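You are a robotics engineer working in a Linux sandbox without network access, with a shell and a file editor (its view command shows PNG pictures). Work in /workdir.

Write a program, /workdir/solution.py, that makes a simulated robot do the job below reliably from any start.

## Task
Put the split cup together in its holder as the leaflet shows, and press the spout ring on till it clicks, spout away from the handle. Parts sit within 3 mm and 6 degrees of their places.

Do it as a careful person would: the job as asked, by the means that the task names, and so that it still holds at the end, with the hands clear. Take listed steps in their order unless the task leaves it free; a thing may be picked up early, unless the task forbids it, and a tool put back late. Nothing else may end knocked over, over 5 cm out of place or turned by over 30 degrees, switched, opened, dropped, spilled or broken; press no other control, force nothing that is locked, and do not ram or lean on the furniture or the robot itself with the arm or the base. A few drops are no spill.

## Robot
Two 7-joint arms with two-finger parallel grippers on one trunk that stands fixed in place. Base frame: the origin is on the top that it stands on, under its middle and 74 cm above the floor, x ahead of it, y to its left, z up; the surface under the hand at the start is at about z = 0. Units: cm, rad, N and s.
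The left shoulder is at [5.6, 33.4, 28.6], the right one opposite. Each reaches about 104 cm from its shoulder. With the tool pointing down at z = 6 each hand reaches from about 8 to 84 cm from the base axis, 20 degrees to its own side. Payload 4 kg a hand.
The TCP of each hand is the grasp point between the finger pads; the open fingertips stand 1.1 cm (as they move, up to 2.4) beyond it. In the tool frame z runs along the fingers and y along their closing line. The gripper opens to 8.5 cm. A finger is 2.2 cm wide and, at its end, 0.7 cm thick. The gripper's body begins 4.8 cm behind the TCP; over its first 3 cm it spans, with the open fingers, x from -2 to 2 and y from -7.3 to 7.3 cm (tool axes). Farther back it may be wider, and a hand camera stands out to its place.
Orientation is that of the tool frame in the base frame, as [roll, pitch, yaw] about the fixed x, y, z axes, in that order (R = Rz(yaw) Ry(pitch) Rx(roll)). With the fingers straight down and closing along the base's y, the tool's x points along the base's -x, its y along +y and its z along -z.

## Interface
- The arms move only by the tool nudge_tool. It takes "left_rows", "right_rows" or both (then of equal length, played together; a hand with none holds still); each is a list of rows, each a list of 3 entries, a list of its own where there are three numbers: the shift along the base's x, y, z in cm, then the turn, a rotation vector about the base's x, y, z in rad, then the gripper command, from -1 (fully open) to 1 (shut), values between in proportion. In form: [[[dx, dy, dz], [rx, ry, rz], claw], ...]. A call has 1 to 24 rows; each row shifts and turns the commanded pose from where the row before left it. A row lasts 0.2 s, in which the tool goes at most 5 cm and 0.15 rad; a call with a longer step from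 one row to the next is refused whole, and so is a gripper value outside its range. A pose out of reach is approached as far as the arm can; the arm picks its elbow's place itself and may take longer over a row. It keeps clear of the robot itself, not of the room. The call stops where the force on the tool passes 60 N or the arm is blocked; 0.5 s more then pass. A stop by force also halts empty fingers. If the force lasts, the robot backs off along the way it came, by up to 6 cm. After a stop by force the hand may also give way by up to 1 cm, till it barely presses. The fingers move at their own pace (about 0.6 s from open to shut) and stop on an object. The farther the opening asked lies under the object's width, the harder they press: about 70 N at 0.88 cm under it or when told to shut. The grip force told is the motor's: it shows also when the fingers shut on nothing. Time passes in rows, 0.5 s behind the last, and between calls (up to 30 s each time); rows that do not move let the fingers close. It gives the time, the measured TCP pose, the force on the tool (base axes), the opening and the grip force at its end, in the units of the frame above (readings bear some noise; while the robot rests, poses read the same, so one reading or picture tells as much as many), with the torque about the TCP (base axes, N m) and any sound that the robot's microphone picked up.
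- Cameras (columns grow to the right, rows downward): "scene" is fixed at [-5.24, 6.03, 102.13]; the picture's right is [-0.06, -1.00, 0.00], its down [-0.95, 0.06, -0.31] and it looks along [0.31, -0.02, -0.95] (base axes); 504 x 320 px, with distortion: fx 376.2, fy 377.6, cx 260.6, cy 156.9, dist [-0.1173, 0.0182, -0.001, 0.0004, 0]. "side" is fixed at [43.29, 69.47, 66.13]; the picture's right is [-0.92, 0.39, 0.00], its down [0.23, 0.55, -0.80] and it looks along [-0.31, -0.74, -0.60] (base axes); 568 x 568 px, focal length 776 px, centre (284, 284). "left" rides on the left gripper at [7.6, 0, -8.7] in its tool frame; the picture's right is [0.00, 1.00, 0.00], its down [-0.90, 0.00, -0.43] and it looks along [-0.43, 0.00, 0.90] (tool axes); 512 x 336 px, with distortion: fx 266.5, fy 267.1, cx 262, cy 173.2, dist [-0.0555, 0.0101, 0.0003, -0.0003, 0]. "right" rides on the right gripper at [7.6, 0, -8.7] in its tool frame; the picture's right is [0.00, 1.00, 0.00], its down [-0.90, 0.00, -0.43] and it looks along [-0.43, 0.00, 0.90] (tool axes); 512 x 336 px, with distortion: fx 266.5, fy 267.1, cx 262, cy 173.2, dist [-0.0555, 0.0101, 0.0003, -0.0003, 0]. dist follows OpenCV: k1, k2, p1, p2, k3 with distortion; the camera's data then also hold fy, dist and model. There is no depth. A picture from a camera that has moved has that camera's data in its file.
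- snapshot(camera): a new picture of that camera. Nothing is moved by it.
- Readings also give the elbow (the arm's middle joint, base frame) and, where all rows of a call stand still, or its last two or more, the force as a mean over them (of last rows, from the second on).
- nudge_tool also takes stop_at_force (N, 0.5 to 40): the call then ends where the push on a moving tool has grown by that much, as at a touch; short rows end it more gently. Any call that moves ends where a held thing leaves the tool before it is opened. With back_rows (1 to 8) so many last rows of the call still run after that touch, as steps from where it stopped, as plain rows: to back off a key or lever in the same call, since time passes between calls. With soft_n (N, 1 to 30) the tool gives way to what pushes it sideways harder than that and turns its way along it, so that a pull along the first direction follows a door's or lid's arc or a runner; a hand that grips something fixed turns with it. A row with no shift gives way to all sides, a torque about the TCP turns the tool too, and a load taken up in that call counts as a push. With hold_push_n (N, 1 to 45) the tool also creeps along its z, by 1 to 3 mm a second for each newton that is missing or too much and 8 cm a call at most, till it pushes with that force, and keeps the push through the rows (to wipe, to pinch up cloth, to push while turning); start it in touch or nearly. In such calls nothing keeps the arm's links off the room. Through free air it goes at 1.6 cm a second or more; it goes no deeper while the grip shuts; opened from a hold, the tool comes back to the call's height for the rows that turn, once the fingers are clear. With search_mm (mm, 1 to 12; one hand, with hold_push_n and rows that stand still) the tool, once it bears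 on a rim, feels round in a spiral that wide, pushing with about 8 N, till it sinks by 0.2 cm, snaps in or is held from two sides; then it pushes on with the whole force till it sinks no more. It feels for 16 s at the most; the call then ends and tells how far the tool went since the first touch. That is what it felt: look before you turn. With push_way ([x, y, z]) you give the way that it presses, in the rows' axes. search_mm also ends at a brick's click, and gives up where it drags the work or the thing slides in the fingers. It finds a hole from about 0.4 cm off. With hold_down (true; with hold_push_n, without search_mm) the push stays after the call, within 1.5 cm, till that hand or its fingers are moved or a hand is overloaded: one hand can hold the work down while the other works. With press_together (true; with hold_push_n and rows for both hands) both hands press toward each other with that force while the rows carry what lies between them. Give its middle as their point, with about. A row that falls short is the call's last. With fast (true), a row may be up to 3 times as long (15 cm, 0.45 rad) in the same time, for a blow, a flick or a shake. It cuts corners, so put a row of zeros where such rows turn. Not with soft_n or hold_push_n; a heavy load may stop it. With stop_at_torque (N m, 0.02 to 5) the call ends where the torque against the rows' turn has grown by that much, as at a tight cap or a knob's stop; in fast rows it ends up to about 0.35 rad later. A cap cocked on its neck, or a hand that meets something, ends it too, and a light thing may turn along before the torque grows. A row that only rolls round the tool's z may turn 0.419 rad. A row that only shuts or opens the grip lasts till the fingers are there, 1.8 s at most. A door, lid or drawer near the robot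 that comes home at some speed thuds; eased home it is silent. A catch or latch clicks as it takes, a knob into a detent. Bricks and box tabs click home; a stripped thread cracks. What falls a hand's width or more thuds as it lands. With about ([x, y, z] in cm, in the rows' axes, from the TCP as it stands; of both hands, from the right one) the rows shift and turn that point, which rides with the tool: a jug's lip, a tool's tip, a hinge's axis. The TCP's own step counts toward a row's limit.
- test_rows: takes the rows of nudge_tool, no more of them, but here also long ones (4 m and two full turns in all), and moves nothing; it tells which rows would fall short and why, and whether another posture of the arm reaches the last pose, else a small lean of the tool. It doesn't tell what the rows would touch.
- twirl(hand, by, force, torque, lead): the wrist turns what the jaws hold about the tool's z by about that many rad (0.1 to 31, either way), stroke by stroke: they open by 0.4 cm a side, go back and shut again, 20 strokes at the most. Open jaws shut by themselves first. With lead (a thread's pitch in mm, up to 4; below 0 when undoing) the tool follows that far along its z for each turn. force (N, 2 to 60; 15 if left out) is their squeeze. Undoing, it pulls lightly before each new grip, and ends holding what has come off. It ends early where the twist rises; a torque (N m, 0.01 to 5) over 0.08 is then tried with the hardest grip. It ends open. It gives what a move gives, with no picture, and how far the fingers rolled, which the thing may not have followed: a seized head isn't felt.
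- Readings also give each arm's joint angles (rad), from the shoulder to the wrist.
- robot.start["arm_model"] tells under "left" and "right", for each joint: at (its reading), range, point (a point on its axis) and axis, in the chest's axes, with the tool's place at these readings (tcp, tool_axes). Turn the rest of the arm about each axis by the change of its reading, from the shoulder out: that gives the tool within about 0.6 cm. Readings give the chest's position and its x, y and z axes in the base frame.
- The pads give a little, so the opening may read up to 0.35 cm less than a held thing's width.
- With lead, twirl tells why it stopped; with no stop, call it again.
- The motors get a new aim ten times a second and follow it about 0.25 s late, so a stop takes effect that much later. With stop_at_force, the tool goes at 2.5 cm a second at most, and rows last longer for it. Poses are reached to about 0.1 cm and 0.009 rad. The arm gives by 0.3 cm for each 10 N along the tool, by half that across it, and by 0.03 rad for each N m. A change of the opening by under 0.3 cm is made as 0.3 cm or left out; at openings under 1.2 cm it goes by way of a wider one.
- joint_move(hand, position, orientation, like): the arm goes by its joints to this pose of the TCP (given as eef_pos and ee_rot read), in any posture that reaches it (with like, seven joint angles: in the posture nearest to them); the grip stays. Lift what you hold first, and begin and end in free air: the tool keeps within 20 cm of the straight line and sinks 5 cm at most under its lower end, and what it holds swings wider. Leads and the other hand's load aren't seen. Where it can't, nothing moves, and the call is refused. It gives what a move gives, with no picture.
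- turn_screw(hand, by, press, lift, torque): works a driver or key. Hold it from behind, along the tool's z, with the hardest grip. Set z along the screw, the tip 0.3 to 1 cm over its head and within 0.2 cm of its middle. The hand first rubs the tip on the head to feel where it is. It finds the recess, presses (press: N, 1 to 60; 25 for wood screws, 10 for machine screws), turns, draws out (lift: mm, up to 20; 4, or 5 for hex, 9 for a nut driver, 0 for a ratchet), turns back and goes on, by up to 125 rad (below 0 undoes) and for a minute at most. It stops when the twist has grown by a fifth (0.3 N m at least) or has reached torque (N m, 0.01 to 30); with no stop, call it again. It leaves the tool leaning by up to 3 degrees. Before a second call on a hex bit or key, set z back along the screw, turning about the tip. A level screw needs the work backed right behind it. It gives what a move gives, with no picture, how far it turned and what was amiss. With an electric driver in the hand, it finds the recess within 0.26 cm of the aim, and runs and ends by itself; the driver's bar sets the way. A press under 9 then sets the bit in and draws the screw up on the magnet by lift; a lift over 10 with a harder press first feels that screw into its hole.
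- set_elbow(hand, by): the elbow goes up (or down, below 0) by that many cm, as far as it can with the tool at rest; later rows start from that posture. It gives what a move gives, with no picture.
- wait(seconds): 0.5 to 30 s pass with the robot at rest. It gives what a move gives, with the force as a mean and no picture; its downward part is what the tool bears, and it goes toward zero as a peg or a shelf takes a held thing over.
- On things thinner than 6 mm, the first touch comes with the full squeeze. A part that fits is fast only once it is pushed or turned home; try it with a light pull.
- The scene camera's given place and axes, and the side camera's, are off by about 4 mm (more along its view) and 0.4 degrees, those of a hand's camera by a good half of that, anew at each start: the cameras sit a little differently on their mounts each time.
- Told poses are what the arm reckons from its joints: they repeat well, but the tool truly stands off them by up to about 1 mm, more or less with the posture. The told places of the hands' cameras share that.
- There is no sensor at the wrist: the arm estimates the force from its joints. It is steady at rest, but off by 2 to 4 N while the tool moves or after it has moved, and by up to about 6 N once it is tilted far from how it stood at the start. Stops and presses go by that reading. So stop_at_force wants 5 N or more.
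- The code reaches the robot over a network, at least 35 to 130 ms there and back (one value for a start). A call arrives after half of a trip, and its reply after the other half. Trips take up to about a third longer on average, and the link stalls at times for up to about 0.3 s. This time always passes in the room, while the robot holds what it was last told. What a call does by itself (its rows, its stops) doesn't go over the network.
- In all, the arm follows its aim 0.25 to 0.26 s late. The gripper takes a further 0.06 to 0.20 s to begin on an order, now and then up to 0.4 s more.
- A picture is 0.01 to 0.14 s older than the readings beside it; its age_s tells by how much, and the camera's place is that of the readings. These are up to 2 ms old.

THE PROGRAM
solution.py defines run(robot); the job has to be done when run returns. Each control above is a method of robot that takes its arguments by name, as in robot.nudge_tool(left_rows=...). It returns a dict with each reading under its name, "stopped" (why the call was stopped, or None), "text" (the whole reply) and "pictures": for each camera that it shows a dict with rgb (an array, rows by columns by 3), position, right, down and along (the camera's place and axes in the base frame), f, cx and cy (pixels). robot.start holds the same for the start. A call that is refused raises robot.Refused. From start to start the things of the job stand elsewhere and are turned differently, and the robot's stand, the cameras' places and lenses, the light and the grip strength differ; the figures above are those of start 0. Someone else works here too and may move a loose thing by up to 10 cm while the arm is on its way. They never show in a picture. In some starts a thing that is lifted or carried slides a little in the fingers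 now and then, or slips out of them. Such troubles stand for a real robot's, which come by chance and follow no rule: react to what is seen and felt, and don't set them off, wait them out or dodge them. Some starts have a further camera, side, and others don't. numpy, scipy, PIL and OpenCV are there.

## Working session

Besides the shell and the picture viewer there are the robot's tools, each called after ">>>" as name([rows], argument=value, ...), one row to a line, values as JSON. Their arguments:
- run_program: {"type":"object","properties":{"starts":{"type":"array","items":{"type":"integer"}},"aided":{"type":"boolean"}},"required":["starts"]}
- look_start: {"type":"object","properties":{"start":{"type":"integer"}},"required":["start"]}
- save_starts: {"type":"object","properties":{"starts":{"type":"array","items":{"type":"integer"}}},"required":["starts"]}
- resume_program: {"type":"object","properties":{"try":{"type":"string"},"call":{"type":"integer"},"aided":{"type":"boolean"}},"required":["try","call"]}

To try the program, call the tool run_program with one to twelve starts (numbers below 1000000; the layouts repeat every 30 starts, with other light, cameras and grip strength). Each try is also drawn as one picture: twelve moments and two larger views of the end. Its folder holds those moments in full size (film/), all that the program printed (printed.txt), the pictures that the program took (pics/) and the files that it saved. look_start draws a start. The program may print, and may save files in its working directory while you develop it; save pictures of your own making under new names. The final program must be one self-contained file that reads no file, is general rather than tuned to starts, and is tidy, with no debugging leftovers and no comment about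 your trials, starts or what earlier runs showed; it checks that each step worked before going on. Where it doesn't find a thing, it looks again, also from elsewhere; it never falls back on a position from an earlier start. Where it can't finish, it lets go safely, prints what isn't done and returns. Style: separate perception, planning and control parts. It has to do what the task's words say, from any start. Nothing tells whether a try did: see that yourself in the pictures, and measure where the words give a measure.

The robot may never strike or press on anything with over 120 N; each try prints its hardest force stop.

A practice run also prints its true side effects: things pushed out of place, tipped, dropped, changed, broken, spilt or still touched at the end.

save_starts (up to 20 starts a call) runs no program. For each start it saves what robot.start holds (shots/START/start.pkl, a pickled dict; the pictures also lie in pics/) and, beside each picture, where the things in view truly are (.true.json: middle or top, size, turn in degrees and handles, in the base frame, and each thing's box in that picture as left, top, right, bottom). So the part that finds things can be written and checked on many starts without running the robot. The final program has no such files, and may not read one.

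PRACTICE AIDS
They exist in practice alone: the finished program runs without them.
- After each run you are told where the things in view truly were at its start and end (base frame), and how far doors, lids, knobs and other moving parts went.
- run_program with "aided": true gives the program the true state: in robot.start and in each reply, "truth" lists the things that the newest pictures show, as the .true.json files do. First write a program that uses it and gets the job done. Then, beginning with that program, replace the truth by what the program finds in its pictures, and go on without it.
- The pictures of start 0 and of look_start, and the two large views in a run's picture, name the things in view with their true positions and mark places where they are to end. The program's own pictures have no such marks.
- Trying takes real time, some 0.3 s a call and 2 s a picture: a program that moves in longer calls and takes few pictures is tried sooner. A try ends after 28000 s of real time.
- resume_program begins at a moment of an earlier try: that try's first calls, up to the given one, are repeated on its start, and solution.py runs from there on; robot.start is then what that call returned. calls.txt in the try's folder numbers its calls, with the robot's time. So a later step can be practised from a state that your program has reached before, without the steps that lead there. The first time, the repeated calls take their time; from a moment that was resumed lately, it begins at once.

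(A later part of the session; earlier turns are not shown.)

>>> run_program(starts=[330,331,332,333,334,335,336,337,338,339,340,341])

```text
start 330: the program ran to its end; ended at 511 s after 308 calls; force stops 0; side effects: none; picture: runs/039_start330/film.png
truly, at the start (base frame, cm): medium divider middle [27.1, 17.3, 5.4], turned 179.0 degrees; narrow divider middle [20.7, 17.4, 5.4], turned 179.0 degrees; wide divider middle [30.3, 17.2, 5.4], turned 179.0 degrees; medium divider middle [33.5, 17.2, 5.4], turned 179.0 degrees; narrow divider middle [23.9, 17.3, 5.4], turned 179.0 degrees; cup handle middle [11.8, 12.9, 2.4], turned 138.0 degrees; spout ring middle [22.5, -22.2, 1.2], turned -128.0 degrees; cup leaflet middle [48.9, 4.8, 13.3], turned -94.0 degrees; split cup middle [20.0, -0.6, 4.6], turned -180.0 degrees; divider rack middle [27.1, 17.3, 1.3], turned -91.0 degrees
truly, at the end (base frame, cm): medium divider middle [21.4, 0.1, 5.8], turned 180.0 degrees; narrow divider middle [17.0, 0.0, 5.8], turned 0.0 degrees; wide divider middle [19.9, 0.0, 5.8], turned 0.0 degrees; medium divider middle [18.5, 0.0, 5.8], turned 0.0 degrees; narrow divider middle [22.9, 0.1, 5.8], turned 0.0 degrees; cup handle middle [19.9, -7.3, 5.2], turned 180.0 degrees; spout ring middle [20.0, 0.8, 9.0], turned -180.0 degrees; divider rack middle [27.1, 17.3, 1.3], turned -91.0 degrees
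The cup is assembled.

start 331: the program ran to its end; ended at 522 s after 328 calls; force stops 0; side effects: none; picture: runs/039_start331/film.png
truly, at the start (base frame, cm): medium divider middle [30.9, 25.6, 5.4], turned 154.0 degrees; narrow divider middle [25.2, 28.5, 5.4], turned 154.0 degrees; wide divider middle [33.8, 24.2, 5.4], turned 154.0 degrees; medium divider middle [36.6, 22.8, 5.4], turned 154.0 degrees; narrow divider middle [28.0, 27.1, 5.4], turned 154.0 degrees; cup handle middle [31.2, -5.1, 2.4], turned -61.0 degrees; spout ring middle [16.9, -22.3, 1.2], turned -10.0 degrees; split cup middle [35.0, 4.4, 4.6], turned -180.0 degrees; cup leaflet middle [59.9, -6.0, 13.3], turned -78.0 degrees; divider rack middle [30.9, 25.6, 1.3], turned -116.0 degrees
truly, at the end (base frame, cm): medium divider middle [33.6, 5.0, 5.8], turned -180.0 degrees; narrow divider middle [38.0, 5.1, 5.8], turned 180.0 degrees; wide divider middle [35.1, 5.1, 5.8], turned -180.0 degrees; medium divider middle [36.6, 5.0, 5.8], turned 180.0 degrees; narrow divider middle [32.1, 4.9, 5.8], turned -180.0 degrees; cup handle middle [35.0, -2.3, 5.2], turned 179.0 degrees; spout ring middle [35.1, 5.8, 9.0], turned 180.0 degrees; divider rack middle [30.9, 25.6, 1.3], turned -116.0 degrees
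Trouble: the blue divider slipped out of the fingers.
The cup is assembled.

start 332: the program ran to its end; ended at 508 s after 330 calls; force stops 0; side effects: none; picture: runs/039_start332/film.png
truly, at the start (base frame, cm): medium divider middle [14.1, 20.1, 5.4], turned -175.0 degrees; narrow divider middle [7.7, 19.5, 5.4], turned -175.0 degrees; wide divider middle [17.2, 20.4, 5.4], turned -175.0 degrees; medium divider middle [20.4, 20.7, 5.4], turned -175.0 degrees; narrow divider middle [10.9, 19.8, 5.4], turned -175.0 degrees; cup handle middle [8.1, 2.0, 2.4], turned 177.0 degrees; spout ring middle [27.3, -11.9, 1.2], turned 39.0 degrees; cup leaflet middle [48.0, 5.1, 13.3], turned -89.0 degrees; split cup middle [20.0, 4.4, 4.6], turned -180.0 degrees; divider rack middle [14.1, 20.1, 1.3], turned -85.0 degrees
truly, at the end (base frame, cm): medium divider middle [18.5, 5.0, 5.8], turned 180.0 degrees; narrow divider middle [17.1, 5.1, 5.8], turned 179.0 degrees; wide divider middle [20.1, 5.0, 5.8], turned 180.0 degrees; medium divider middle [21.5, 5.0, 5.8], turned 0.0 degrees; narrow divider middle [23.1, 5.0, 5.8], turned 180.0 degrees; cup handle middle [20.0, -2.3, 5.2], turned 180.0 degrees; spout ring middle [20.0, 5.8, 9.0], turned -179.0 degrees
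The cup is assembled.

start 333: the program ran to its end; ended at 416 s after 271 calls; force stops 0; side effects: none; picture: runs/039_start333/film.png
truly, at the start (base frame, cm): medium divider middle [44.1, 18.9, 5.4], turned -178.0 degrees; narrow divider middle [37.7, 18.7, 5.4], turned -178.0 degrees; wide divider middle [47.3, 19.0, 5.4], turned -178.0 degrees; medium divider middle [50.5, 19.1, 5.4], turned -178.0 degrees; narrow divider middle [40.9, 18.8, 5.4], turned -178.0 degrees; cup handle middle [28.9, 11.6, 2.4], turned 164.0 degrees; spout ring middle [22.8, -19.0, 1.2], turned -96.0 degrees; cup leaflet middle [60.3, -14.6, 13.3], turned -86.0 degrees; split cup middle [35.0, -5.6, 4.6], turned -180.0 degrees; divider rack middle [44.1, 18.9, 1.3], turned -88.0 degrees
truly, at the end (base frame, cm): medium divider middle [33.5, -5.0, 5.8], turned 179.0 degrees; narrow divider middle [38.0, -5.0, 5.8], turned 180.0 degrees; wide divider middle [35.1, -5.0, 5.8], turned 180.0 degrees; medium divider middle [36.5, -5.0, 5.8], turned 180.0 degrees; narrow divider middle [32.1, -4.9, 5.8], turned 180.0 degrees; cup handle middle [35.0, -12.3, 5.2], turned 180.0 degrees; spout ring middle [35.0, -4.2, 9.0], turned 180.0 degrees; divider rack middle [44.1, 18.9, 1.3], turned -88.0 degrees
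The cup is assembled.

start 334: the program ran to its end; ended at 548 s after 325 calls; force stops 0; side effects: none; picture: runs/039_start334/film.png
truly, at the start (base frame, cm): medium divider middle [26.2, 22.2, 5.4], turned 155.0 degrees; narrow divider middle [20.4, 25.0, 5.4], turned 155.0 degrees; wide divider middle [29.1, 20.9, 5.4], turned 155.0 degrees; medium divider middle [32.0, 19.5, 5.4], turned 155.0 degrees; narrow divider middle [23.3, 23.6, 5.4], turned 155.0 degrees; cup handle middle [9.2, 4.0, 2.4], turned 152.0 degrees; spout ring middle [34.5, -28.1, 1.2], turned -178.0 degrees; cup leaflet middle [48.6, 9.2, 13.3], turned -90.0 degrees; split cup middle [20.0, 4.4, 4.6], turned -180.0 degrees
truly, at the end (base frame, cm): medium divider middle [18.5, 5.0, 5.8], turned -1.0 degrees; narrow divider middle [17.0, 5.0, 5.8], turned 179.0 degrees; wide divider middle [20.1, 4.9, 5.8], turned -1.0 degrees; medium divider middle [21.6, 4.9, 5.8], turned 179.0 degrees; narrow divider middle [23.1, 5.0, 5.8], turned -1.0 degrees; cup handle middle [20.0, -2.3, 5.2], turned 179.0 degrees; spout ring middle [20.1, 5.8, 9.0], turned 180.0 degrees; divider rack middle [26.5, 22.1, 1.3], turned -115.0 degrees
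The cup is assembled.

start 335: the program ran to its end; ended at 479 s after 290 calls; force stops 0; side effects: none; picture: runs/039_start335/film.png
truly, at the start (base frame, cm): medium divider middle [25.9, 23.2, 5.4], turned -179.0 degrees; narrow divider middle [19.5, 23.1, 5.4], turned -179.0 degrees; wide divider middle [29.1, 23.2, 5.4], turned -179.0 degrees; medium divider middle [32.3, 23.2, 5.4], turned -179.0 degrees; narrow divider middle [22.7, 23.1, 5.4], turned -179.0 degrees; cup handle middle [39.8, -5.8, 2.4], turned -153.0 degrees; spout ring middle [11.1, -18.6, 1.2], turned -6.0 degrees; cup leaflet middle [54.4, 7.5, 13.3], turned -90.0 degrees; split cup middle [30.0, -0.6, 4.6], turned -180.0 degrees; divider rack middle [25.9, 23.2, 1.3], turned -89.0 degrees
truly, at the end (base frame, cm): medium divider middle [28.5, 0.0, 5.8], turned 180.0 degrees; narrow divider middle [33.0, 0.0, 5.8], turned 180.0 degrees; wide divider middle [30.0, 0.0, 5.8], turned 180.0 degrees; medium divider middle [31.6, 0.0, 5.8], turned 180.0 degrees; narrow divider middle [27.1, 0.0, 5.8], turned 180.0 degrees; cup handle middle [30.1, -7.3, 5.2], turned 180.0 degrees; spout ring middle [30.1, 0.8, 9.0], turned -179.0 degrees; divider rack middle [26.1, 23.2, 1.3], turned -89.0 degrees
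The cup is assembled.

start 336: the program ran to its end; ended at 468 s after 302 calls; force stops 0; side effects: none; picture: runs/039_start336/film.png
truly, at the start (base frame, cm): medium divider middle [23.6, 29.3, 5.4], turned -176.0 degrees; narrow divider middle [17.2, 28.9, 5.4], turned -176.0 degrees; wide divider middle [26.8, 29.5, 5.4], turned -176.0 degrees; medium divider middle [30.0, 29.7, 5.4], turned -176.0 degrees; narrow divider middle [20.4, 29.1, 5.4], turned -176.0 degrees; cup handle middle [24.0, -11.0, 2.4], turned -96.0 degrees; spout ring middle [29.2, -28.6, 1.2], turned -133.0 degrees; cup leaflet middle [50.1, -6.4, 13.3], turned -92.0 degrees; split cup middle [25.0, 4.4, 4.6], turned -180.0 degrees; divider rack middle [23.6, 29.3, 1.3], turned -86.0 degrees
truly, at the end (base frame, cm): medium divider middle [23.5, 5.0, 5.8], turned -180.0 degrees; narrow divider middle [22.0, 5.0, 5.8], turned -180.0 degrees; wide divider middle [25.0, 5.0, 5.8], turned -180.0 degrees; medium divider middle [26.5, 5.0, 5.8], turned -180.0 degrees; narrow divider middle [28.0, 5.1, 5.8], turned -180.0 degrees; cup handle middle [25.0, -2.3, 5.2], turned -180.0 degrees; spout ring middle [25.0, 5.8, 9.0], turned -180.0 degrees; divider rack middle [23.6, 29.3, 1.3], turned -86.0 degrees
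The cup is assembled.

start 337: the program ran to its end; ended at 439 s after 294 calls; force stops 0; side effects: none; picture: runs/039_start337/film.png
truly, at the start (base frame, cm): medium divider middle [34.0, 24.2, 5.4], turned 146.0 degrees; narrow divider middle [28.7, 27.7, 5.4], turned 146.0 degrees; wide divider middle [36.7, 22.4, 5.4], turned 146.0 degrees; medium divider middle [39.3, 20.6, 5.4], turned 146.0 degrees; narrow divider middle [31.4, 26.0, 5.4], turned 146.0 degrees; cup handle middle [32.2, -14.4, 2.4], turned 31.0 degrees; spout ring middle [29.0, -28.6, 1.2], turned 136.0 degrees; cup leaflet middle [58.5, 0.0, 13.3], turned -92.0 degrees; split cup middle [35.0, 4.4, 4.6], turned -180.0 degrees; divider rack middle [34.0, 24.2, 1.3], turned -124.0 degrees
truly, at the end (base frame, cm): medium divider middle [33.5, 5.1, 5.8], turned 180.0 degrees; narrow divider middle [38.0, 5.0, 5.8], turned 180.0 degrees; wide divider middle [35.0, 5.1, 5.8], turned 180.0 degrees; medium divider middle [36.5, 5.0, 5.8], turned 180.0 degrees; narrow divider middle [32.0, 5.1, 5.8], turned 180.0 degrees; cup handle middle [35.0, -2.3, 5.2], turned 180.0 degrees; spout ring middle [35.0, 5.8, 9.0], turned -180.0 degrees; divider rack middle [34.0, 24.2, 1.3], turned -124.0 degrees
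The cup is assembled.

start 338: the program ran to its end; ended at 462 s after 284 calls; force stops 0; side effects: none; picture: runs/039_start338/film.png
truly, at the start (base frame, cm): medium divider middle [22.6, 20.2, 5.4], turned 166.0 degrees; narrow divider middle [16.4, 21.7, 5.4], turned 166.0 degrees; wide divider middle [25.7, 19.4, 5.4], turned 166.0 degrees; medium divider middle [28.8, 18.7, 5.4], turned 166.0 degrees; narrow divider middle [19.5, 21.0, 5.4], turned 166.0 degrees; cup handle middle [28.1, -18.0, 2.4], turned -76.0 degrees; spout ring middle [7.3, -16.7, 1.2], turned 66.0 degrees; cup leaflet middle [53.9, 1.8, 13.3], turned -85.0 degrees; split cup middle [25.0, -0.6, 4.6], turned -180.0 degrees; divider rack middle [22.6, 20.2, 1.3], turned -104.0 degrees
truly, at the end (base frame, cm): medium divider middle [23.5, 0.0, 5.8], turned 0.0 degrees; narrow divider middle [22.0, -0.1, 5.8], turned -180.0 degrees; wide divider middle [25.1, 0.0, 5.8], turned -180.0 degrees; medium divider middle [26.6, 0.1, 5.8], turned -180.0 degrees; narrow divider middle [28.1, 0.0, 5.8], turned 0.0 degrees; cup handle middle [25.1, -7.3, 5.2], turned -180.0 degrees; spout ring middle [25.0, 0.8, 9.0], turned -179.0 degrees; divider rack middle [22.8, 20.2, 1.3], turned -104.0 degrees
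The cup is assembled.

start 339: the program ran to its end; ended at 609 s after 370 calls; force stops 0; side effects: none; picture: runs/039_start339/film.png
truly, at the start (base frame, cm): medium divider middle [23.1, 29.7, 5.4], turned -161.0 degrees; narrow divider middle [17.1, 27.7, 5.4], turned -161.0 degrees; wide divider middle [26.2, 30.7, 5.4], turned -161.0 degrees; medium divider middle [29.2, 31.7, 5.4], turned -161.0 degrees; narrow divider middle [20.1, 28.7, 5.4], turned -161.0 degrees; cup handle middle [22.4, -8.2, 2.4], turned -81.0 degrees; spout ring middle [31.3, -27.4, 1.2], turned 41.0 degrees; cup leaflet middle [48.2, 9.6, 13.3], turned -82.0 degrees; split cup middle [25.0, 4.4, 4.6], turned -180.0 degrees; divider rack middle [23.1, 29.7, 1.3], turned -71.0 degrees
truly, at the end (base frame, cm): medium divider middle [23.5, 5.0, 5.8], turned 180.0 degrees; narrow divider middle [22.0, 5.1, 5.8], turned 180.0 degrees; wide divider middle [25.0, 5.0, 5.8], turned 0.0 degrees; medium divider middle [26.6, 5.0, 5.8], turned 180.0 degrees; narrow divider middle [28.1, 5.1, 5.8], turned 180.0 degrees; cup handle middle [25.0, -2.3, 5.2], turned 180.0 degrees; spout ring middle [25.1, 5.8, 9.0], turned 180.0 degrees; divider rack middle [23.2, 29.7, 1.3], turned -71.0 degrees
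Trouble: the spout ring slipped out of the fingers.
The cup is assembled.

start 340: the program ran to its end; ended at 474 s after 285 calls; force stops 0; side effects: none; picture: runs/039_start340/film.png
truly, at the start (base frame, cm): medium divider middle [32.3, 20.8, 5.4], turned -177.0 degrees; narrow divider middle [25.9, 20.5, 5.4], turned -177.0 degrees; wide divider middle [35.5, 20.9, 5.4], turned -177.0 degrees; medium divider middle [38.7, 21.1, 5.4], turned -177.0 degrees; narrow divider middle [29.1, 20.6, 5.4], turned -177.0 degrees; cup handle middle [41.7, 5.8, 2.4], turned 153.0 degrees; spout ring middle [25.2, -23.3, 1.2], turned 18.0 degrees; cup leaflet middle [55.9, 2.4, 13.3], turned -90.0 degrees; split cup middle [25.0, 4.4, 4.6], turned -180.0 degrees; divider rack middle [32.3, 20.8, 1.3], turned -87.0 degrees
truly, at the end (base frame, cm): medium divider middle [23.5, 5.0, 5.8], turned -180.0 degrees; narrow divider middle [28.0, 5.1, 5.8], turned -180.0 degrees; wide divider middle [25.0, 5.0, 5.8], turned -180.0 degrees; medium divider middle [26.5, 5.0, 5.8], turned -180.0 degrees; narrow divider middle [22.0, 5.0, 5.8], turned -180.0 degrees; cup handle middle [25.1, -2.2, 5.2], turned -180.0 degrees; spout ring middle [25.0, 5.9, 9.0], turned 179.0 degrees; divider rack middle [32.3, 20.8, 1.3], turned -87.0 degrees
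The cup is assembled.

start 341: the program ran to its end; ended at 589 s after 344 calls; force stops 0; side effects: none; picture: runs/039_start341/film.png
truly, at the start (base frame, cm): medium divider middle [26.8, 29.2, 5.4], turned 151.0 degrees; narrow divider middle [21.2, 32.3, 5.4], turned 151.0 degrees; wide divider middle [29.6, 27.6, 5.4], turned 151.0 degrees; medium divider middle [32.4, 26.1, 5.4], turned 151.0 degrees; narrow divider middle [24.0, 30.7, 5.4], turned 151.0 degrees; cup handle middle [4.8, -10.5, 2.4], turned -36.0 degrees; spout ring middle [28.2, -13.1, 1.2], turned -26.0 degrees; cup leaflet middle [49.6, 5.8, 13.3], turned -91.0 degrees; split cup middle [20.0, 4.4, 4.6], turned -180.0 degrees; divider rack middle [26.8, 29.2, 1.3], turned -119.0 degrees
truly, at the end (base frame, cm): medium divider middle [18.5, 5.0, 5.8], turned 180.0 degrees; narrow divider middle [17.0, 5.0, 5.8], turned 180.0 degrees; wide divider middle [20.0, 5.0, 5.8], turned 180.0 degrees; medium divider middle [21.5, 5.0, 5.8], turned 180.0 degrees; narrow divider middle [23.0, 5.0, 5.8], turned 179.0 degrees; cup handle middle [20.0, -2.2, 5.2], turned 180.0 degrees; spout ring middle [20.0, 5.9, 9.0], turned -180.0 degrees; divider rack middle [26.8, 29.2, 1.3], turned -119.0 degrees
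Trouble: the yellow divider slipped out of the fingers.
The cup is assembled.
```

```bash
cd /workdir; cp solution.py dev/final_039.py; md5sum solution.py; for s in $(seq 330 341); do grep -h -i -E "leant|hardest|thud" runs/039_start$s/calls.txt runs/039_start$s/printed.txt 2>/dev/null | cut -c1-160 | head -2; done; ls runs/039_start341; head -5 runs/039_start341/calls.txt | cut -c1-200
```

```text
2a850a654931f2f5d6b860f4f33524db  solution.py
calls.txt
film
film.png
pics
printed.txt
solution.py
1 1.2 s nudge_tool
2 2.6 s nudge_tool
3 2.7 s test_rows
4 6.5 s nudge_tool
5 6.5 s test_rows
```

View /workdir/runs/039_start341/film.png

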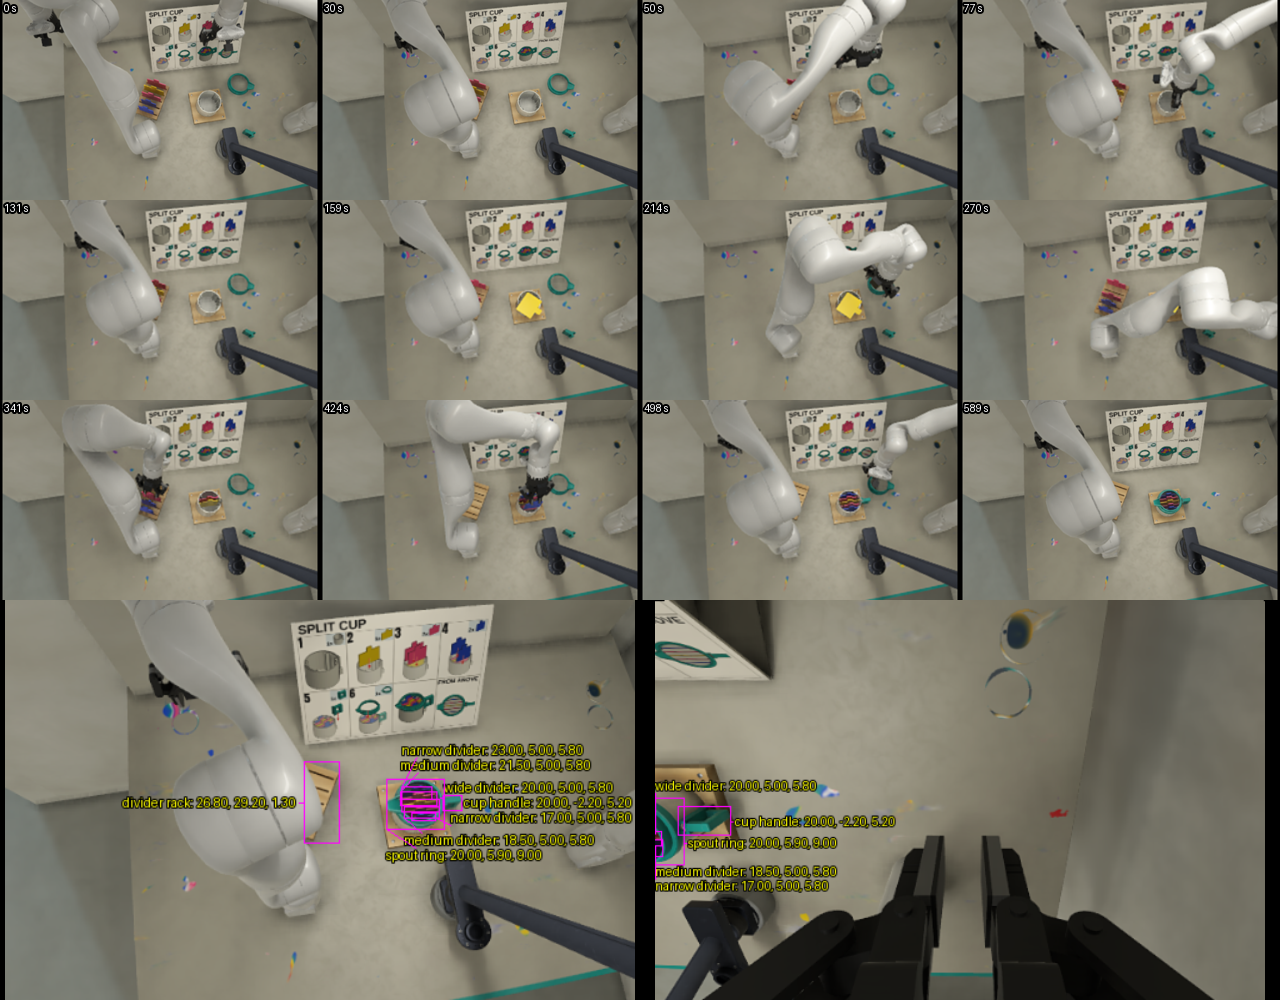

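View /workdir/runs/039_start339/film.png

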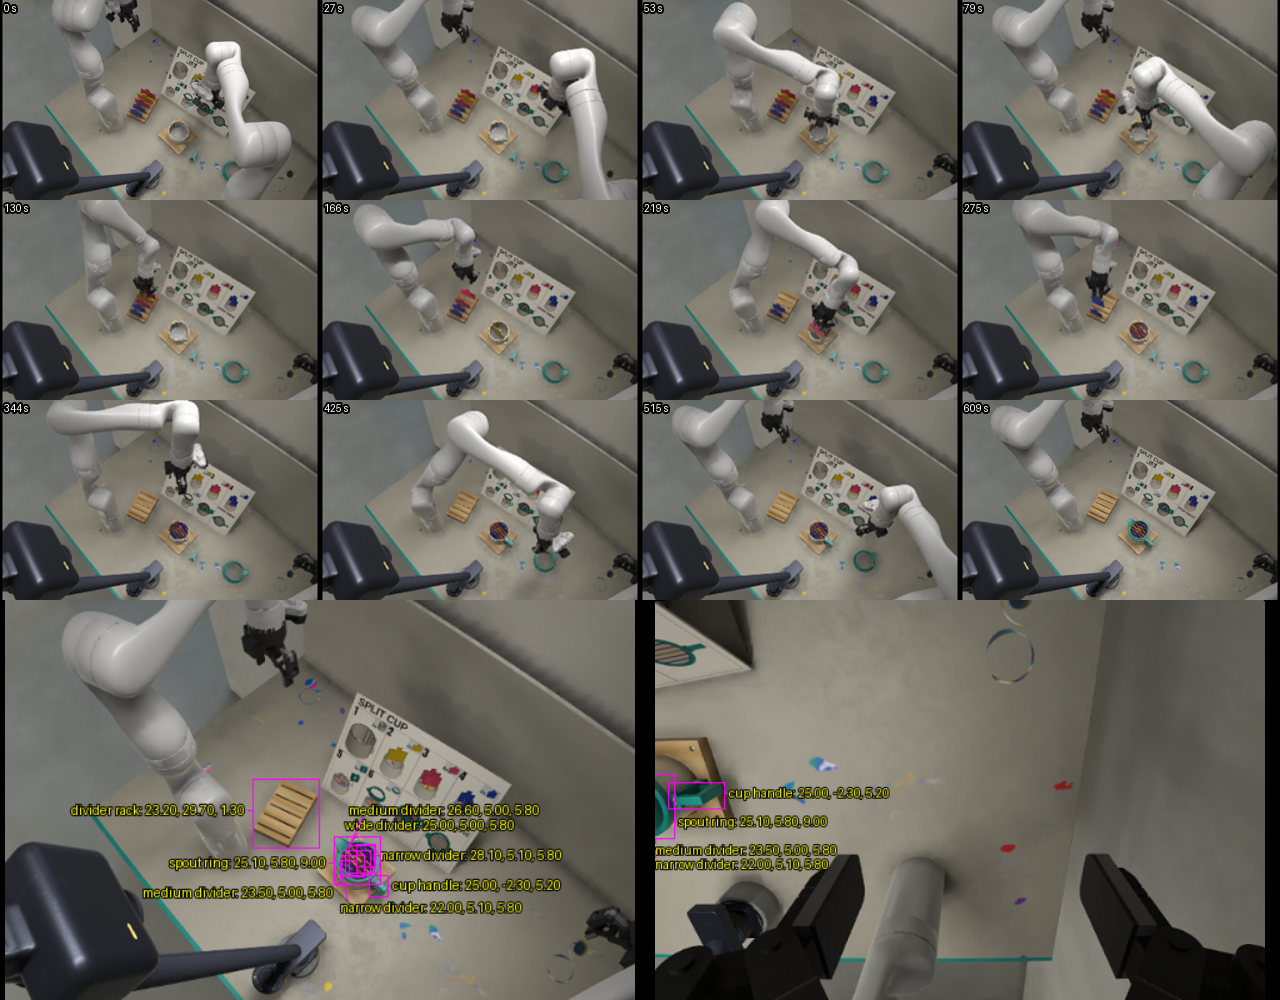

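>>> run_program(starts=[342,343,344,345,346,347,348,349,350,351,352,353])

```text
start 342: the program ran to its end; ended at 480 s after 310 calls; force stops 0; side effects: none; picture: runs/040_start342/film.png
truly, at the start (base frame, cm): medium divider middle [22.8, 27.0, 5.4], turned 167.0 degrees; narrow divider middle [16.5, 28.4, 5.4], turned 167.0 degrees; wide divider middle [25.9, 26.3, 5.4], turned 167.0 degrees; medium divider middle [29.0, 25.6, 5.4], turned 167.0 degrees; narrow divider middle [19.7, 27.7, 5.4], turned 167.0 degrees; cup handle middle [19.9, -3.1, 2.4], turned -19.0 degrees; spout ring middle [20.7, -19.6, 1.2], turned -84.0 degrees; cup leaflet middle [49.7, -10.0, 13.3], turned -94.0 degrees; split cup middle [30.0, -0.6, 4.6], turned -180.0 degrees; divider rack middle [22.8, 27.0, 1.3], turned -103.0 degrees
truly, at the end (base frame, cm): medium divider middle [28.5, 0.0, 5.8], turned 180.0 degrees; narrow divider middle [27.1, 0.0, 5.8], turned 180.0 degrees; wide divider middle [30.1, 0.0, 5.8], turned 180.0 degrees; medium divider middle [31.6, -0.1, 5.8], turned 180.0 degrees; narrow divider middle [33.1, 0.0, 5.8], turned 0.0 degrees; cup handle middle [30.1, -7.3, 5.2], turned 180.0 degrees; spout ring middle [30.0, 0.8, 9.0], turned -180.0 degrees; divider rack middle [22.7, 27.0, 1.3], turned -103.0 degrees
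The cup is assembled.

start 343: the program ran to its end; ended at 576 s after 354 calls; force stops 0; side effects: none; picture: runs/040_start343/film.png
truly, at the start (base frame, cm): medium divider middle [24.3, 26.4, 5.4], turned 141.0 degrees; narrow divider middle [19.3, 30.5, 5.4], turned 141.0 degrees; wide divider middle [26.7, 24.4, 5.4], turned 141.0 degrees; medium divider middle [29.2, 22.4, 5.4], turned 141.0 degrees; narrow divider middle [21.8, 28.4, 5.4], turned 141.0 degrees; cup handle middle [12.9, 0.7, 2.4], turned 179.0 degrees; spout ring middle [33.7, -22.4, 1.2], turned -2.0 degrees; split cup middle [30.0, 4.4, 4.6], turned -180.0 degrees; cup leaflet middle [50.9, 15.1, 13.3], turned -99.0 degrees; divider rack middle [24.3, 26.4, 1.3], turned -129.0 degrees
truly, at the end (base frame, cm): medium divider middle [28.5, 4.9, 5.8], turned -180.0 degrees; narrow divider middle [27.0, 5.0, 5.8], turned -180.0 degrees; wide divider middle [30.0, 4.9, 5.8], turned -180.0 degrees; medium divider middle [31.5, 4.9, 5.8], turned 0.0 degrees; narrow divider middle [33.0, 4.9, 5.8], turned -180.0 degrees; cup handle middle [30.1, -2.4, 5.2], turned -180.0 degrees; spout ring middle [30.0, 5.7, 9.0], turned -179.0 degrees; divider rack middle [24.3, 26.4, 1.3], turned -129.0 degrees; cup leaflet middle [50.9, 15.1, 13.3], turned -99.0 degrees
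The cup is assembled.

start 344: the program ran to its end; ended at 504 s after 316 calls; force stops 0; side effects: none; picture: runs/040_start344/film.png
truly, at the start (base frame, cm): medium divider middle [28.3, 12.3, 5.4], turned 150.0 degrees; narrow divider middle [22.7, 15.5, 5.4], turned 150.0 degrees; wide divider middle [31.1, 10.8, 5.4], turned 150.0 degrees; medium divider middle [33.9, 9.2, 5.4], turned 150.0 degrees; narrow divider middle [25.5, 13.9, 5.4], turned 150.0 degrees; cup handle middle [46.4, -14.2, 2.4], turned 34.0 degrees; spout ring middle [16.0, -12.0, 1.2], turned -179.0 degrees; split cup middle [35.0, -5.6, 4.6], turned -180.0 degrees; cup leaflet middle [64.7, -5.3, 13.3], turned -87.0 degrees; divider rack middle [28.3, 12.3, 1.3], turned -120.0 degrees
truly, at the end (base frame, cm): medium divider middle [33.4, -5.0, 5.8], turned 180.0 degrees; narrow divider middle [38.0, -5.1, 5.8], turned 180.0 degrees; wide divider middle [35.0, -5.1, 5.8], turned 180.0 degrees; medium divider middle [36.5, -5.0, 5.8], turned 180.0 degrees; narrow divider middle [32.0, -5.1, 5.8], turned 180.0 degrees; cup handle middle [34.9, -12.4, 5.2], turned 180.0 degrees; spout ring middle [34.9, -4.2, 9.0], turned -177.0 degrees
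Trouble: the blue divider slipped out of the fingers.
The cup is assembled.

start 345: the program ran to its end; ended at 620 s after 400 calls; force stops 0; side effects: none; picture: runs/040_start345/film.png
truly, at the start (base frame, cm): medium divider middle [22.1, 26.4, 5.4], turned -180.0 degrees; narrow divider middle [15.7, 26.3, 5.4], turned -180.0 degrees; wide divider middle [25.3, 26.4, 5.4], turned -180.0 degrees; medium divider middle [28.5, 26.4, 5.4], turned -180.0 degrees; narrow divider middle [18.9, 26.4, 5.4], turned -180.0 degrees; cup handle middle [41.5, 4.1, 2.4], turned -176.0 degrees; spout ring middle [35.5, -16.3, 1.2], turned -28.0 degrees; cup leaflet middle [55.3, 0.7, 13.3], turned -90.0 degrees; split cup middle [30.0, 4.4, 4.6], turned -180.0 degrees
truly, at the end (base frame, cm): medium divider middle [28.5, 4.9, 5.8], turned -180.0 degrees; narrow divider middle [27.0, 5.0, 5.8], turned 0.0 degrees; wide divider middle [30.0, 4.9, 5.8], turned -180.0 degrees; medium divider middle [31.5, 4.9, 5.8], turned -180.0 degrees; narrow divider middle [33.0, 5.0, 5.8], turned -179.0 degrees; cup handle middle [30.1, -2.4, 5.2], turned -180.0 degrees; spout ring middle [30.0, 5.7, 9.0], turned -180.0 degrees; divider rack middle [22.2, 26.4, 1.3], turned -90.0 degrees
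Trouble: the handle does not stay put in the fingers.
The cup is assembled.

start 346: the program ran to its end; ended at 713 s after 430 calls; force stops 0; side effects: none; picture: runs/040_start346/film.png
truly, at the start (base frame, cm): medium divider middle [25.7, 18.7, 5.4], turned 177.0 degrees; narrow divider middle [19.3, 19.0, 5.4], turned 177.0 degrees; wide divider middle [28.9, 18.5, 5.4], turned 177.0 degrees; medium divider middle [32.1, 18.3, 5.4], turned 177.0 degrees; narrow divider middle [22.5, 18.9, 5.4], turned 177.0 degrees; cup handle middle [20.5, -16.4, 2.4], turned 87.0 degrees; spout ring middle [24.8, -33.8, 1.2], turned -58.0 degrees; cup leaflet middle [50.2, -6.4, 13.3], turned -94.0 degrees; divider rack middle [25.7, 18.7, 1.3], turned -93.0 degrees; split cup middle [25.0, -5.6, 4.6], turned -180.0 degrees
truly, at the end (base frame, cm): medium divider middle [23.5, -5.0, 5.8], turned 0.0 degrees; narrow divider middle [22.1, -5.0, 5.8], turned 180.0 degrees; wide divider middle [25.1, -5.0, 5.8], turned 0.0 degrees; medium divider middle [26.6, -5.0, 5.8], turned 0.0 degrees; narrow divider middle [28.0, -4.9, 5.8], turned 0.0 degrees; cup handle middle [25.1, -12.3, 5.2], turned 180.0 degrees; spout ring middle [25.1, -4.2, 9.0], turned -180.0 degrees; divider rack middle [26.0, 18.7, 1.3], turned -93.0 degrees
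Trouble: the yellow divider slipped out of the fingers.
Trouble: the spout ring slipped out of the fingers.
The cup is assembled.

start 347: the program ran to its end; ended at 499 s after 309 calls; force stops 0; side effects: none; picture: runs/040_start347/film.png
truly, at the start (base frame, cm): medium divider middle [23.9, 23.3, 5.4], turned -156.0 degrees; narrow divider middle [18.1, 20.6, 5.4], turned -156.0 degrees; wide divider middle [26.9, 24.6, 5.4], turned -156.0 degrees; medium divider middle [29.8, 25.9, 5.4], turned -156.0 degrees; narrow divider middle [21.0, 22.0, 5.4], turned -156.0 degrees; cup handle middle [27.6, -21.9, 2.4], turned 117.0 degrees; spout ring middle [34.0, -35.8, 1.2], turned -81.0 degrees; cup leaflet middle [55.0, -4.2, 13.3], turned -90.0 degrees; split cup middle [25.0, -5.6, 4.6], turned -180.0 degrees; divider rack middle [23.9, 23.3, 1.3], turned -66.0 degrees
truly, at the end (base frame, cm): medium divider middle [23.5, -5.0, 5.8], turned 0.0 degrees; narrow divider middle [28.1, -5.0, 5.8], turned 180.0 degrees; wide divider middle [25.1, -5.0, 5.8], turned 0.0 degrees; medium divider middle [26.6, -5.0, 5.8], turned -180.0 degrees; narrow divider middle [22.1, -5.0, 5.8], turned 180.0 degrees; cup handle middle [25.0, -12.3, 5.2], turned 180.0 degrees; spout ring middle [25.1, -4.2, 9.0], turned -180.0 degrees; divider rack middle [23.9, 23.3, 1.3], turned -66.0 degrees
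The cup is assembled.

start 348: the program ran to its end; ended at 470 s after 300 calls; force stops 0; side effects: none; picture: runs/040_start348/film.png
truly, at the start (base frame, cm): medium divider middle [34.3, 30.1, 5.4], turned -156.0 degrees; narrow divider middle [28.5, 27.5, 5.4], turned -156.0 degrees; wide divider middle [37.3, 31.4, 5.4], turned -156.0 degrees; medium divider middle [40.2, 32.7, 5.4], turned -156.0 degrees; narrow divider middle [31.4, 28.8, 5.4], turned -156.0 degrees; cup handle middle [40.4, 2.3, 2.4], turned 163.0 degrees; spout ring middle [28.8, -27.3, 1.2], turned -40.0 degrees; divider rack middle [34.3, 30.1, 1.3], turned -66.0 degrees; split cup middle [30.0, 9.4, 4.6], turned -180.0 degrees; cup leaflet middle [57.7, -3.9, 13.3], turned -96.0 degrees
truly, at the end (base frame, cm): medium divider middle [28.5, 10.0, 5.8], turned 180.0 degrees; narrow divider middle [33.0, 10.1, 5.8], turned 180.0 degrees; wide divider middle [30.1, 10.1, 5.8], turned 180.0 degrees; medium divider middle [31.5, 10.1, 5.8], turned 180.0 degrees; narrow divider middle [27.0, 10.1, 5.8], turned 180.0 degrees; cup handle middle [30.0, 2.7, 5.2], turned 180.0 degrees; spout ring middle [30.0, 10.8, 9.0], turned 180.0 degrees; divider rack middle [34.3, 30.1, 1.3], turned -66.0 degrees
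The cup is assembled.

start 349: the program ran to its end; ended at 578 s after 350 calls; force stops 0; side effects: none; picture: runs/040_start349/film.png
truly, at the start (base frame, cm): medium divider middle [35.2, 21.1, 5.4], turned 154.0 degrees; narrow divider middle [29.4, 24.0, 5.4], turned 154.0 degrees; wide divider middle [38.0, 19.7, 5.4], turned 154.0 degrees; medium divider middle [40.9, 18.3, 5.4], turned 154.0 degrees; narrow divider middle [32.3, 22.5, 5.4], turned 154.0 degrees; cup handle middle [14.0, 0.9, 2.4], turned 80.0 degrees; spout ring middle [33.5, -23.8, 1.2], turned -76.0 degrees; cup leaflet middle [57.8, -6.2, 13.3], turned -92.0 degrees; split cup middle [30.0, -0.6, 4.6], turned -180.0 degrees; divider rack middle [35.2, 21.1, 1.3], turned -116.0 degrees
truly, at the end (base frame, cm): medium divider middle [31.5, 0.0, 5.8], turned 180.0 degrees; narrow divider middle [33.1, -0.1, 5.8], turned 180.0 degrees; wide divider middle [30.1, -0.1, 5.8], turned -180.0 degrees; medium divider middle [28.5, 0.0, 5.8], turned -180.0 degrees; narrow divider middle [27.0, 0.0, 5.8], turned -180.0 degrees; cup handle middle [30.1, -7.3, 5.2], turned 180.0 degrees; spout ring middle [30.0, 0.8, 9.0], turned -179.0 degrees; divider rack middle [35.2, 21.1, 1.3], turned -116.0 degrees
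Trouble: the spout ring slipped out of the fingers.
The cup is assembled.

start 350: the program ran to its end; ended at 495 s after 303 calls; force stops 0; side effects: none; picture: runs/040_start350/film.png
truly, at the start (base frame, cm): medium divider middle [26.3, 24.0, 5.4], turned -173.0 degrees; narrow divider middle [19.9, 23.2, 5.4], turned -173.0 degrees; wide divider middle [29.4, 24.4, 5.4], turned -173.0 degrees; medium divider middle [32.6, 24.8, 5.4], turned -173.0 degrees; narrow divider middle [23.1, 23.6, 5.4], turned -173.0 degrees; cup handle middle [13.1, 10.9, 2.4], turned -58.0 degrees; spout ring middle [32.3, -5.7, 1.2], turned -96.0 degrees; split cup middle [25.0, 9.4, 4.6], turned -180.0 degrees; cup leaflet middle [55.6, 15.2, 13.3], turned -90.0 degrees; divider rack middle [26.3, 24.0, 1.3], turned -83.0 degrees
truly, at the end (base frame, cm): medium divider middle [23.5, 10.1, 5.8], turned 179.0 degrees; narrow divider middle [22.1, 10.0, 5.8], turned 179.0 degrees; wide divider middle [25.0, 10.0, 5.8], turned 179.0 degrees; medium divider middle [26.6, 10.1, 5.8], turned 179.0 degrees; narrow divider middle [28.0, 10.0, 5.8], turned -1.0 degrees; cup handle middle [24.9, 2.8, 5.2], turned 179.0 degrees; spout ring middle [25.0, 10.9, 9.0], turned 180.0 degrees; divider rack middle [26.5, 24.1, 1.3], turned -83.0 degrees; cup leaflet middle [55.6, 15.2, 13.3], turned -90.0 degrees
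The cup is assembled.

start 351: the program ran to its end; ended at 557 s after 366 calls; force stops 0; side effects: none; picture: runs/040_start351/film.png
truly, at the start (base frame, cm): medium divider middle [25.4, 29.3, 5.4], turned -162.0 degrees; narrow divider middle [19.3, 27.3, 5.4], turned -162.0 degrees; wide divider middle [28.4, 30.2, 5.4], turned -162.0 degrees; medium divider middle [31.5, 31.2, 5.4], turned -162.0 degrees; narrow divider middle [22.4, 28.3, 5.4], turned -162.0 degrees; cup handle middle [40.7, -12.8, 2.4], turned 63.0 degrees; spout ring middle [31.7, -29.5, 1.2], turned -150.0 degrees; split cup middle [35.0, 4.4, 4.6], turned -180.0 degrees; cup leaflet middle [57.6, 5.4, 13.3], turned -81.0 degrees; divider rack middle [25.4, 29.3, 1.3], turned -72.0 degrees
truly, at the end (base frame, cm): medium divider middle [33.5, 5.0, 5.8], turned 179.0 degrees; narrow divider middle [32.0, 4.9, 5.8], turned 179.0 degrees; wide divider middle [35.0, 4.9, 5.8], turned 179.0 degrees; medium divider middle [36.5, 4.9, 5.8], turned 179.0 degrees; narrow divider middle [38.0, 4.9, 5.8], turned 179.0 degrees; cup handle middle [34.9, -2.4, 5.2], turned 179.0 degrees; spout ring middle [35.0, 5.7, 9.0], turned 180.0 degrees; divider rack middle [25.7, 29.3, 1.3], turned -72.0 degrees
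Trouble: the handle is not seen in the fingers.
The cup is assembled.

start 352: the program ran to its end; ended at 781 s after 446 calls; force stops 0; side effects: none; picture: runs/040_start352/film.png
truly, at the start (base frame, cm): medium divider middle [25.7, 19.7, 5.4], turned -148.0 degrees; narrow divider middle [20.2, 16.3, 5.4], turned -148.0 degrees; wide divider middle [28.4, 21.4, 5.4], turned -148.0 degrees; medium divider middle [31.1, 23.1, 5.4], turned -148.0 degrees; narrow divider middle [22.9, 18.0, 5.4], turned -148.0 degrees; cup handle middle [44.0, 6.7, 2.4], turned -82.0 degrees; spout ring middle [35.3, -18.8, 1.2], turned -34.0 degrees; cup leaflet middle [59.0, -4.9, 13.3], turned -88.0 degrees; split cup middle [30.0, -0.6, 4.6], turned -180.0 degrees; divider rack middle [25.7, 19.7, 1.3], turned -58.0 degrees
truly, at the end (base frame, cm): medium divider middle [31.6, 0.0, 5.8], turned 180.0 degrees; narrow divider middle [33.1, 0.0, 5.8], turned 180.0 degrees; wide divider middle [30.1, 0.1, 5.8], turned 180.0 degrees; medium divider middle [28.6, 0.0, 5.8], turned 180.0 degrees; narrow divider middle [27.0, 0.1, 5.8], turned 180.0 degrees; cup handle middle [30.1, -7.2, 5.2], turned 180.0 degrees; spout ring middle [30.0, 0.9, 9.0], turned -179.0 degrees; divider rack middle [25.7, 19.7, 1.3], turned -58.0 degrees
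Trouble: the handle slipped out of the fingers.
Trouble: the left hand did not arrive: stopped in row 7 (left hand): the held thing left the tool; the commanded pose is now the measured one.
The cup is assembled.

start 353: the program ran to its end; ended at 550 s after 359 calls; force stops 0; side effects: none; picture: runs/040_start353/film.png
truly, at the start (base frame, cm): medium divider middle [29.6, 23.4, 5.4], turned -180.0 degrees; narrow divider middle [23.2, 23.3, 5.4], turned -180.0 degrees; wide divider middle [32.8, 23.4, 5.4], turned -180.0 degrees; medium divider middle [36.0, 23.4, 5.4], turned -180.0 degrees; narrow divider middle [26.4, 23.4, 5.4], turned -180.0 degrees; cup handle middle [8.4, -16.0, 2.4], turned -72.0 degrees; spout ring middle [29.5, -21.0, 1.2], turned -149.0 degrees; cup leaflet middle [51.7, -0.1, 13.3], turned -95.0 degrees; split cup middle [25.0, 4.4, 4.6], turned -180.0 degrees; divider rack middle [29.6, 23.4, 1.3], turned -90.0 degrees
truly, at the end (base frame, cm): medium divider middle [23.5, 5.0, 5.8], turned 180.0 degrees; narrow divider middle [22.1, 5.1, 5.8], turned 180.0 degrees; wide divider middle [25.0, 5.0, 5.8], turned 180.0 degrees; medium divider middle [26.5, 5.0, 5.8], turned 180.0 degrees; narrow divider middle [28.0, 5.0, 5.8], turned 0.0 degrees; cup handle middle [25.0, -2.3, 5.2], turned 180.0 degrees; spout ring middle [25.0, 5.8, 9.0], turned 180.0 degrees; divider rack middle [29.7, 23.4, 1.3], turned -90.0 degrees
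Trouble: the handle is not seen in the fingers.
The cup is assembled.
```

>>> run_program(starts=[354,355,356,357,358,359])

```text
start 354: the program ran to its end; ended at 550 s after 352 calls; force stops 0; side effects: none; picture: runs/041_start354/film.png
truly, at the start (base frame, cm): medium divider middle [23.9, 13.6, 5.4], turned 151.0 degrees; narrow divider middle [18.3, 16.7, 5.4], turned 151.0 degrees; wide divider middle [26.8, 12.0, 5.4], turned 151.0 degrees; medium divider middle [29.6, 10.5, 5.4], turned 151.0 degrees; narrow divider middle [21.1, 15.1, 5.4], turned 151.0 degrees; cup handle middle [42.5, 0.1, 2.4], turned -121.0 degrees; spout ring middle [38.7, -25.4, 1.2], turned 85.0 degrees; cup leaflet middle [59.9, 0.3, 13.3], turned -89.0 degrees; split cup middle [30.0, -5.6, 4.6], turned -180.0 degrees; divider rack middle [23.9, 13.6, 1.3], turned -119.0 degrees
truly, at the end (base frame, cm): medium divider middle [31.5, -5.0, 5.8], turned 180.0 degrees; narrow divider middle [27.0, -5.0, 5.8], turned 0.0 degrees; wide divider middle [30.1, -5.0, 5.8], turned 180.0 degrees; medium divider middle [28.5, -4.9, 5.8], turned 180.0 degrees; narrow divider middle [33.0, -4.9, 5.8], turned 0.0 degrees; cup handle middle [30.0, -12.3, 5.2], turned 180.0 degrees; spout ring middle [30.0, -4.2, 9.0], turned -180.0 degrees
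Trouble: the spout ring slipped out of the fingers.
The cup is assembled.

start 355: the program ran to its end; ended at 575 s after 377 calls; force stops 0; side effects: none; picture: runs/041_start355/film.png
truly, at the start (base frame, cm): medium divider middle [32.0, 21.7, 5.4], turned -170.0 degrees; narrow divider middle [25.7, 20.6, 5.4], turned -170.0 degrees; wide divider middle [35.1, 22.3, 5.4], turned -170.0 degrees; medium divider middle [38.3, 22.9, 5.4], turned -170.0 degrees; narrow divider middle [28.8, 21.2, 5.4], turned -170.0 degrees; cup handle middle [36.2, -19.2, 2.4], turned -62.0 degrees; spout ring middle [21.9, -23.2, 1.2], turned 21.0 degrees; divider rack middle [32.0, 21.7, 1.3], turned -80.0 degrees; split cup middle [30.0, -0.6, 4.6], turned -180.0 degrees; cup leaflet middle [57.3, 5.8, 13.3], turned -95.0 degrees
truly, at the end (base frame, cm): medium divider middle [31.6, -0.1, 5.8], turned 180.0 degrees; narrow divider middle [33.1, 0.0, 5.8], turned -180.0 degrees; wide divider middle [30.1, 0.0, 5.8], turned -180.0 degrees; medium divider middle [28.6, 0.0, 5.8], turned -180.0 degrees; narrow divider middle [27.1, 0.1, 5.8], turned 0.0 degrees; cup handle middle [30.1, -7.3, 5.2], turned 180.0 degrees; spout ring middle [30.1, 0.8, 9.0], turned -180.0 degrees; divider rack middle [32.0, 21.7, 1.3], turned -80.0 degrees
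Trouble: the blue divider slipped out of the fingers.
Trouble: the spout ring is not where it was.
The cup is assembled.

start 356: the program ran to its end; ended at 521 s after 320 calls; force stops 0; side effects: none; picture: runs/041_start356/film.png
truly, at the start (base frame, cm): medium divider middle [9.2, 14.7, 5.4], turned 172.0 degrees; narrow divider middle [2.9, 15.5, 5.4], turned 172.0 degrees; wide divider middle [12.4, 14.2, 5.4], turned 172.0 degrees; medium divider middle [15.6, 13.8, 5.4], turned 172.0 degrees; narrow divider middle [6.0, 15.1, 5.4], turned 172.0 degrees; cup handle middle [22.7, -12.9, 2.4], turned 88.0 degrees; spout ring middle [27.8, -29.2, 1.2], turned -73.0 degrees; cup leaflet middle [41.0, 6.7, 13.3], turned -79.0 degrees; split cup middle [15.0, -0.6, 4.6], turned -180.0 degrees
truly, at the end (base frame, cm): medium divider middle [13.4, 0.0, 5.8], turned 180.0 degrees; narrow divider middle [12.0, 0.1, 5.8], turned 0.0 degrees; wide divider middle [15.0, 0.0, 5.8], turned 180.0 degrees; medium divider middle [16.5, 0.1, 5.8], turned 0.0 degrees; narrow divider middle [18.0, 0.1, 5.8], turned 180.0 degrees; cup handle middle [15.0, -7.3, 5.2], turned 180.0 degrees; spout ring middle [15.0, 0.8, 9.0], turned -180.0 degrees
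The cup is assembled.

start 357: the program ran to its end; ended at 463 s after 294 calls; force stops 0; side effects: none; picture: runs/041_start357/film.png
truly, at the start (base frame, cm): medium divider middle [23.9, 25.3, 5.4], turned 155.0 degrees; narrow divider middle [18.1, 28.0, 5.4], turned 155.0 degrees; wide divider middle [26.8, 24.0, 5.4], turned 155.0 degrees; medium divider middle [29.7, 22.6, 5.4], turned 155.0 degrees; narrow divider middle [21.0, 26.7, 5.4], turned 155.0 degrees; cup handle middle [37.2, -11.8, 2.4], turned 10.0 degrees; spout ring middle [23.0, -23.5, 1.2], turned 176.0 degrees; cup leaflet middle [54.9, 0.0, 13.3], turned -90.0 degrees; split cup middle [25.0, -0.6, 4.6], turned -180.0 degrees; divider rack middle [23.9, 25.3, 1.3], turned -115.0 degrees
truly, at the end (base frame, cm): medium divider middle [23.5, -0.1, 5.8], turned 180.0 degrees; narrow divider middle [22.0, 0.0, 5.8], turned 180.0 degrees; wide divider middle [25.0, -0.1, 5.8], turned 180.0 degrees; medium divider middle [26.5, 0.0, 5.8], turned 180.0 degrees; narrow divider middle [28.0, 0.0, 5.8], turned 180.0 degrees; cup handle middle [24.9, -7.3, 5.2], turned 180.0 degrees; spout ring middle [25.0, 0.8, 9.0], turned 178.0 degrees; divider rack middle [24.1, 25.2, 1.3], turned -115.0 degrees
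The cup is assembled.

start 358: the program ran to its end; ended at 535 s after 348 calls; force stops 0; side effects: none; picture: runs/041_start358/film.png
truly, at the start (base frame, cm): medium divider middle [21.7, 18.0, 5.4], turned -168.0 degrees; narrow divider middle [15.4, 16.7, 5.4], turned -168.0 degrees; wide divider middle [24.8, 18.7, 5.4], turned -168.0 degrees; medium divider middle [27.9, 19.3, 5.4], turned -168.0 degrees; narrow divider middle [18.5, 17.4, 5.4], turned -168.0 degrees; cup handle middle [3.0, -19.4, 2.4], turned 144.0 degrees; spout ring middle [26.2, -20.9, 1.2], turned -124.0 degrees; cup leaflet middle [48.4, 7.3, 13.3], turned -85.0 degrees; split cup middle [20.0, -0.6, 4.6], turned -180.0 degrees
truly, at the end (base frame, cm): medium divider middle [18.5, -0.1, 5.8], turned 180.0 degrees; narrow divider middle [23.0, -0.1, 5.8], turned 179.0 degrees; wide divider middle [20.0, -0.1, 5.8], turned 179.0 degrees; medium divider middle [21.5, -0.1, 5.8], turned 180.0 degrees; narrow divider middle [17.0, -0.1, 5.8], turned 179.0 degrees; cup handle middle [19.9, -7.3, 5.2], turned 180.0 degrees; spout ring middle [20.0, 0.8, 9.0], turned -180.0 degrees
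Trouble: the handle is not seen in the fingers.
The cup is assembled.

start 359: the program ran to its end; ended at 436 s after 291 calls; force stops 0; side effects: none; picture: runs/041_start359/film.png
truly, at the start (base frame, cm): medium divider middle [28.2, 18.3, 5.4], turned -158.0 degrees; narrow divider middle [22.3, 15.9, 5.4], turned -158.0 degrees; wide divider middle [31.2, 19.4, 5.4], turned -158.0 degrees; medium divider middle [34.2, 20.6, 5.4], turned -158.0 degrees; narrow divider middle [25.2, 17.1, 5.4], turned -158.0 degrees; cup handle middle [23.0, -31.5, 2.4], turned -90.0 degrees; spout ring middle [41.8, -20.7, 1.2], turned -178.0 degrees; split cup middle [35.0, -5.6, 4.6], turned -180.0 degrees; cup leaflet middle [65.5, -1.1, 13.3], turned -91.0 degrees; divider rack middle [28.2, 18.3, 1.3], turned -68.0 degrees
truly, at the end (base frame, cm): medium divider middle [36.5, -5.0, 5.8], turned -180.0 degrees; narrow divider middle [38.0, -5.0, 5.8], turned -180.0 degrees; wide divider middle [35.0, -5.0, 5.8], turned -180.0 degrees; medium divider middle [33.5, -5.0, 5.8], turned -180.0 degrees; narrow divider middle [32.0, -5.0, 5.8], turned -180.0 degrees; cup handle middle [35.1, -12.3, 5.2], turned -180.0 degrees; spout ring middle [35.0, -4.2, 9.0], turned 179.0 degrees; divider rack middle [28.2, 18.3, 1.3], turned -68.0 degrees
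The cup is assembled.
```

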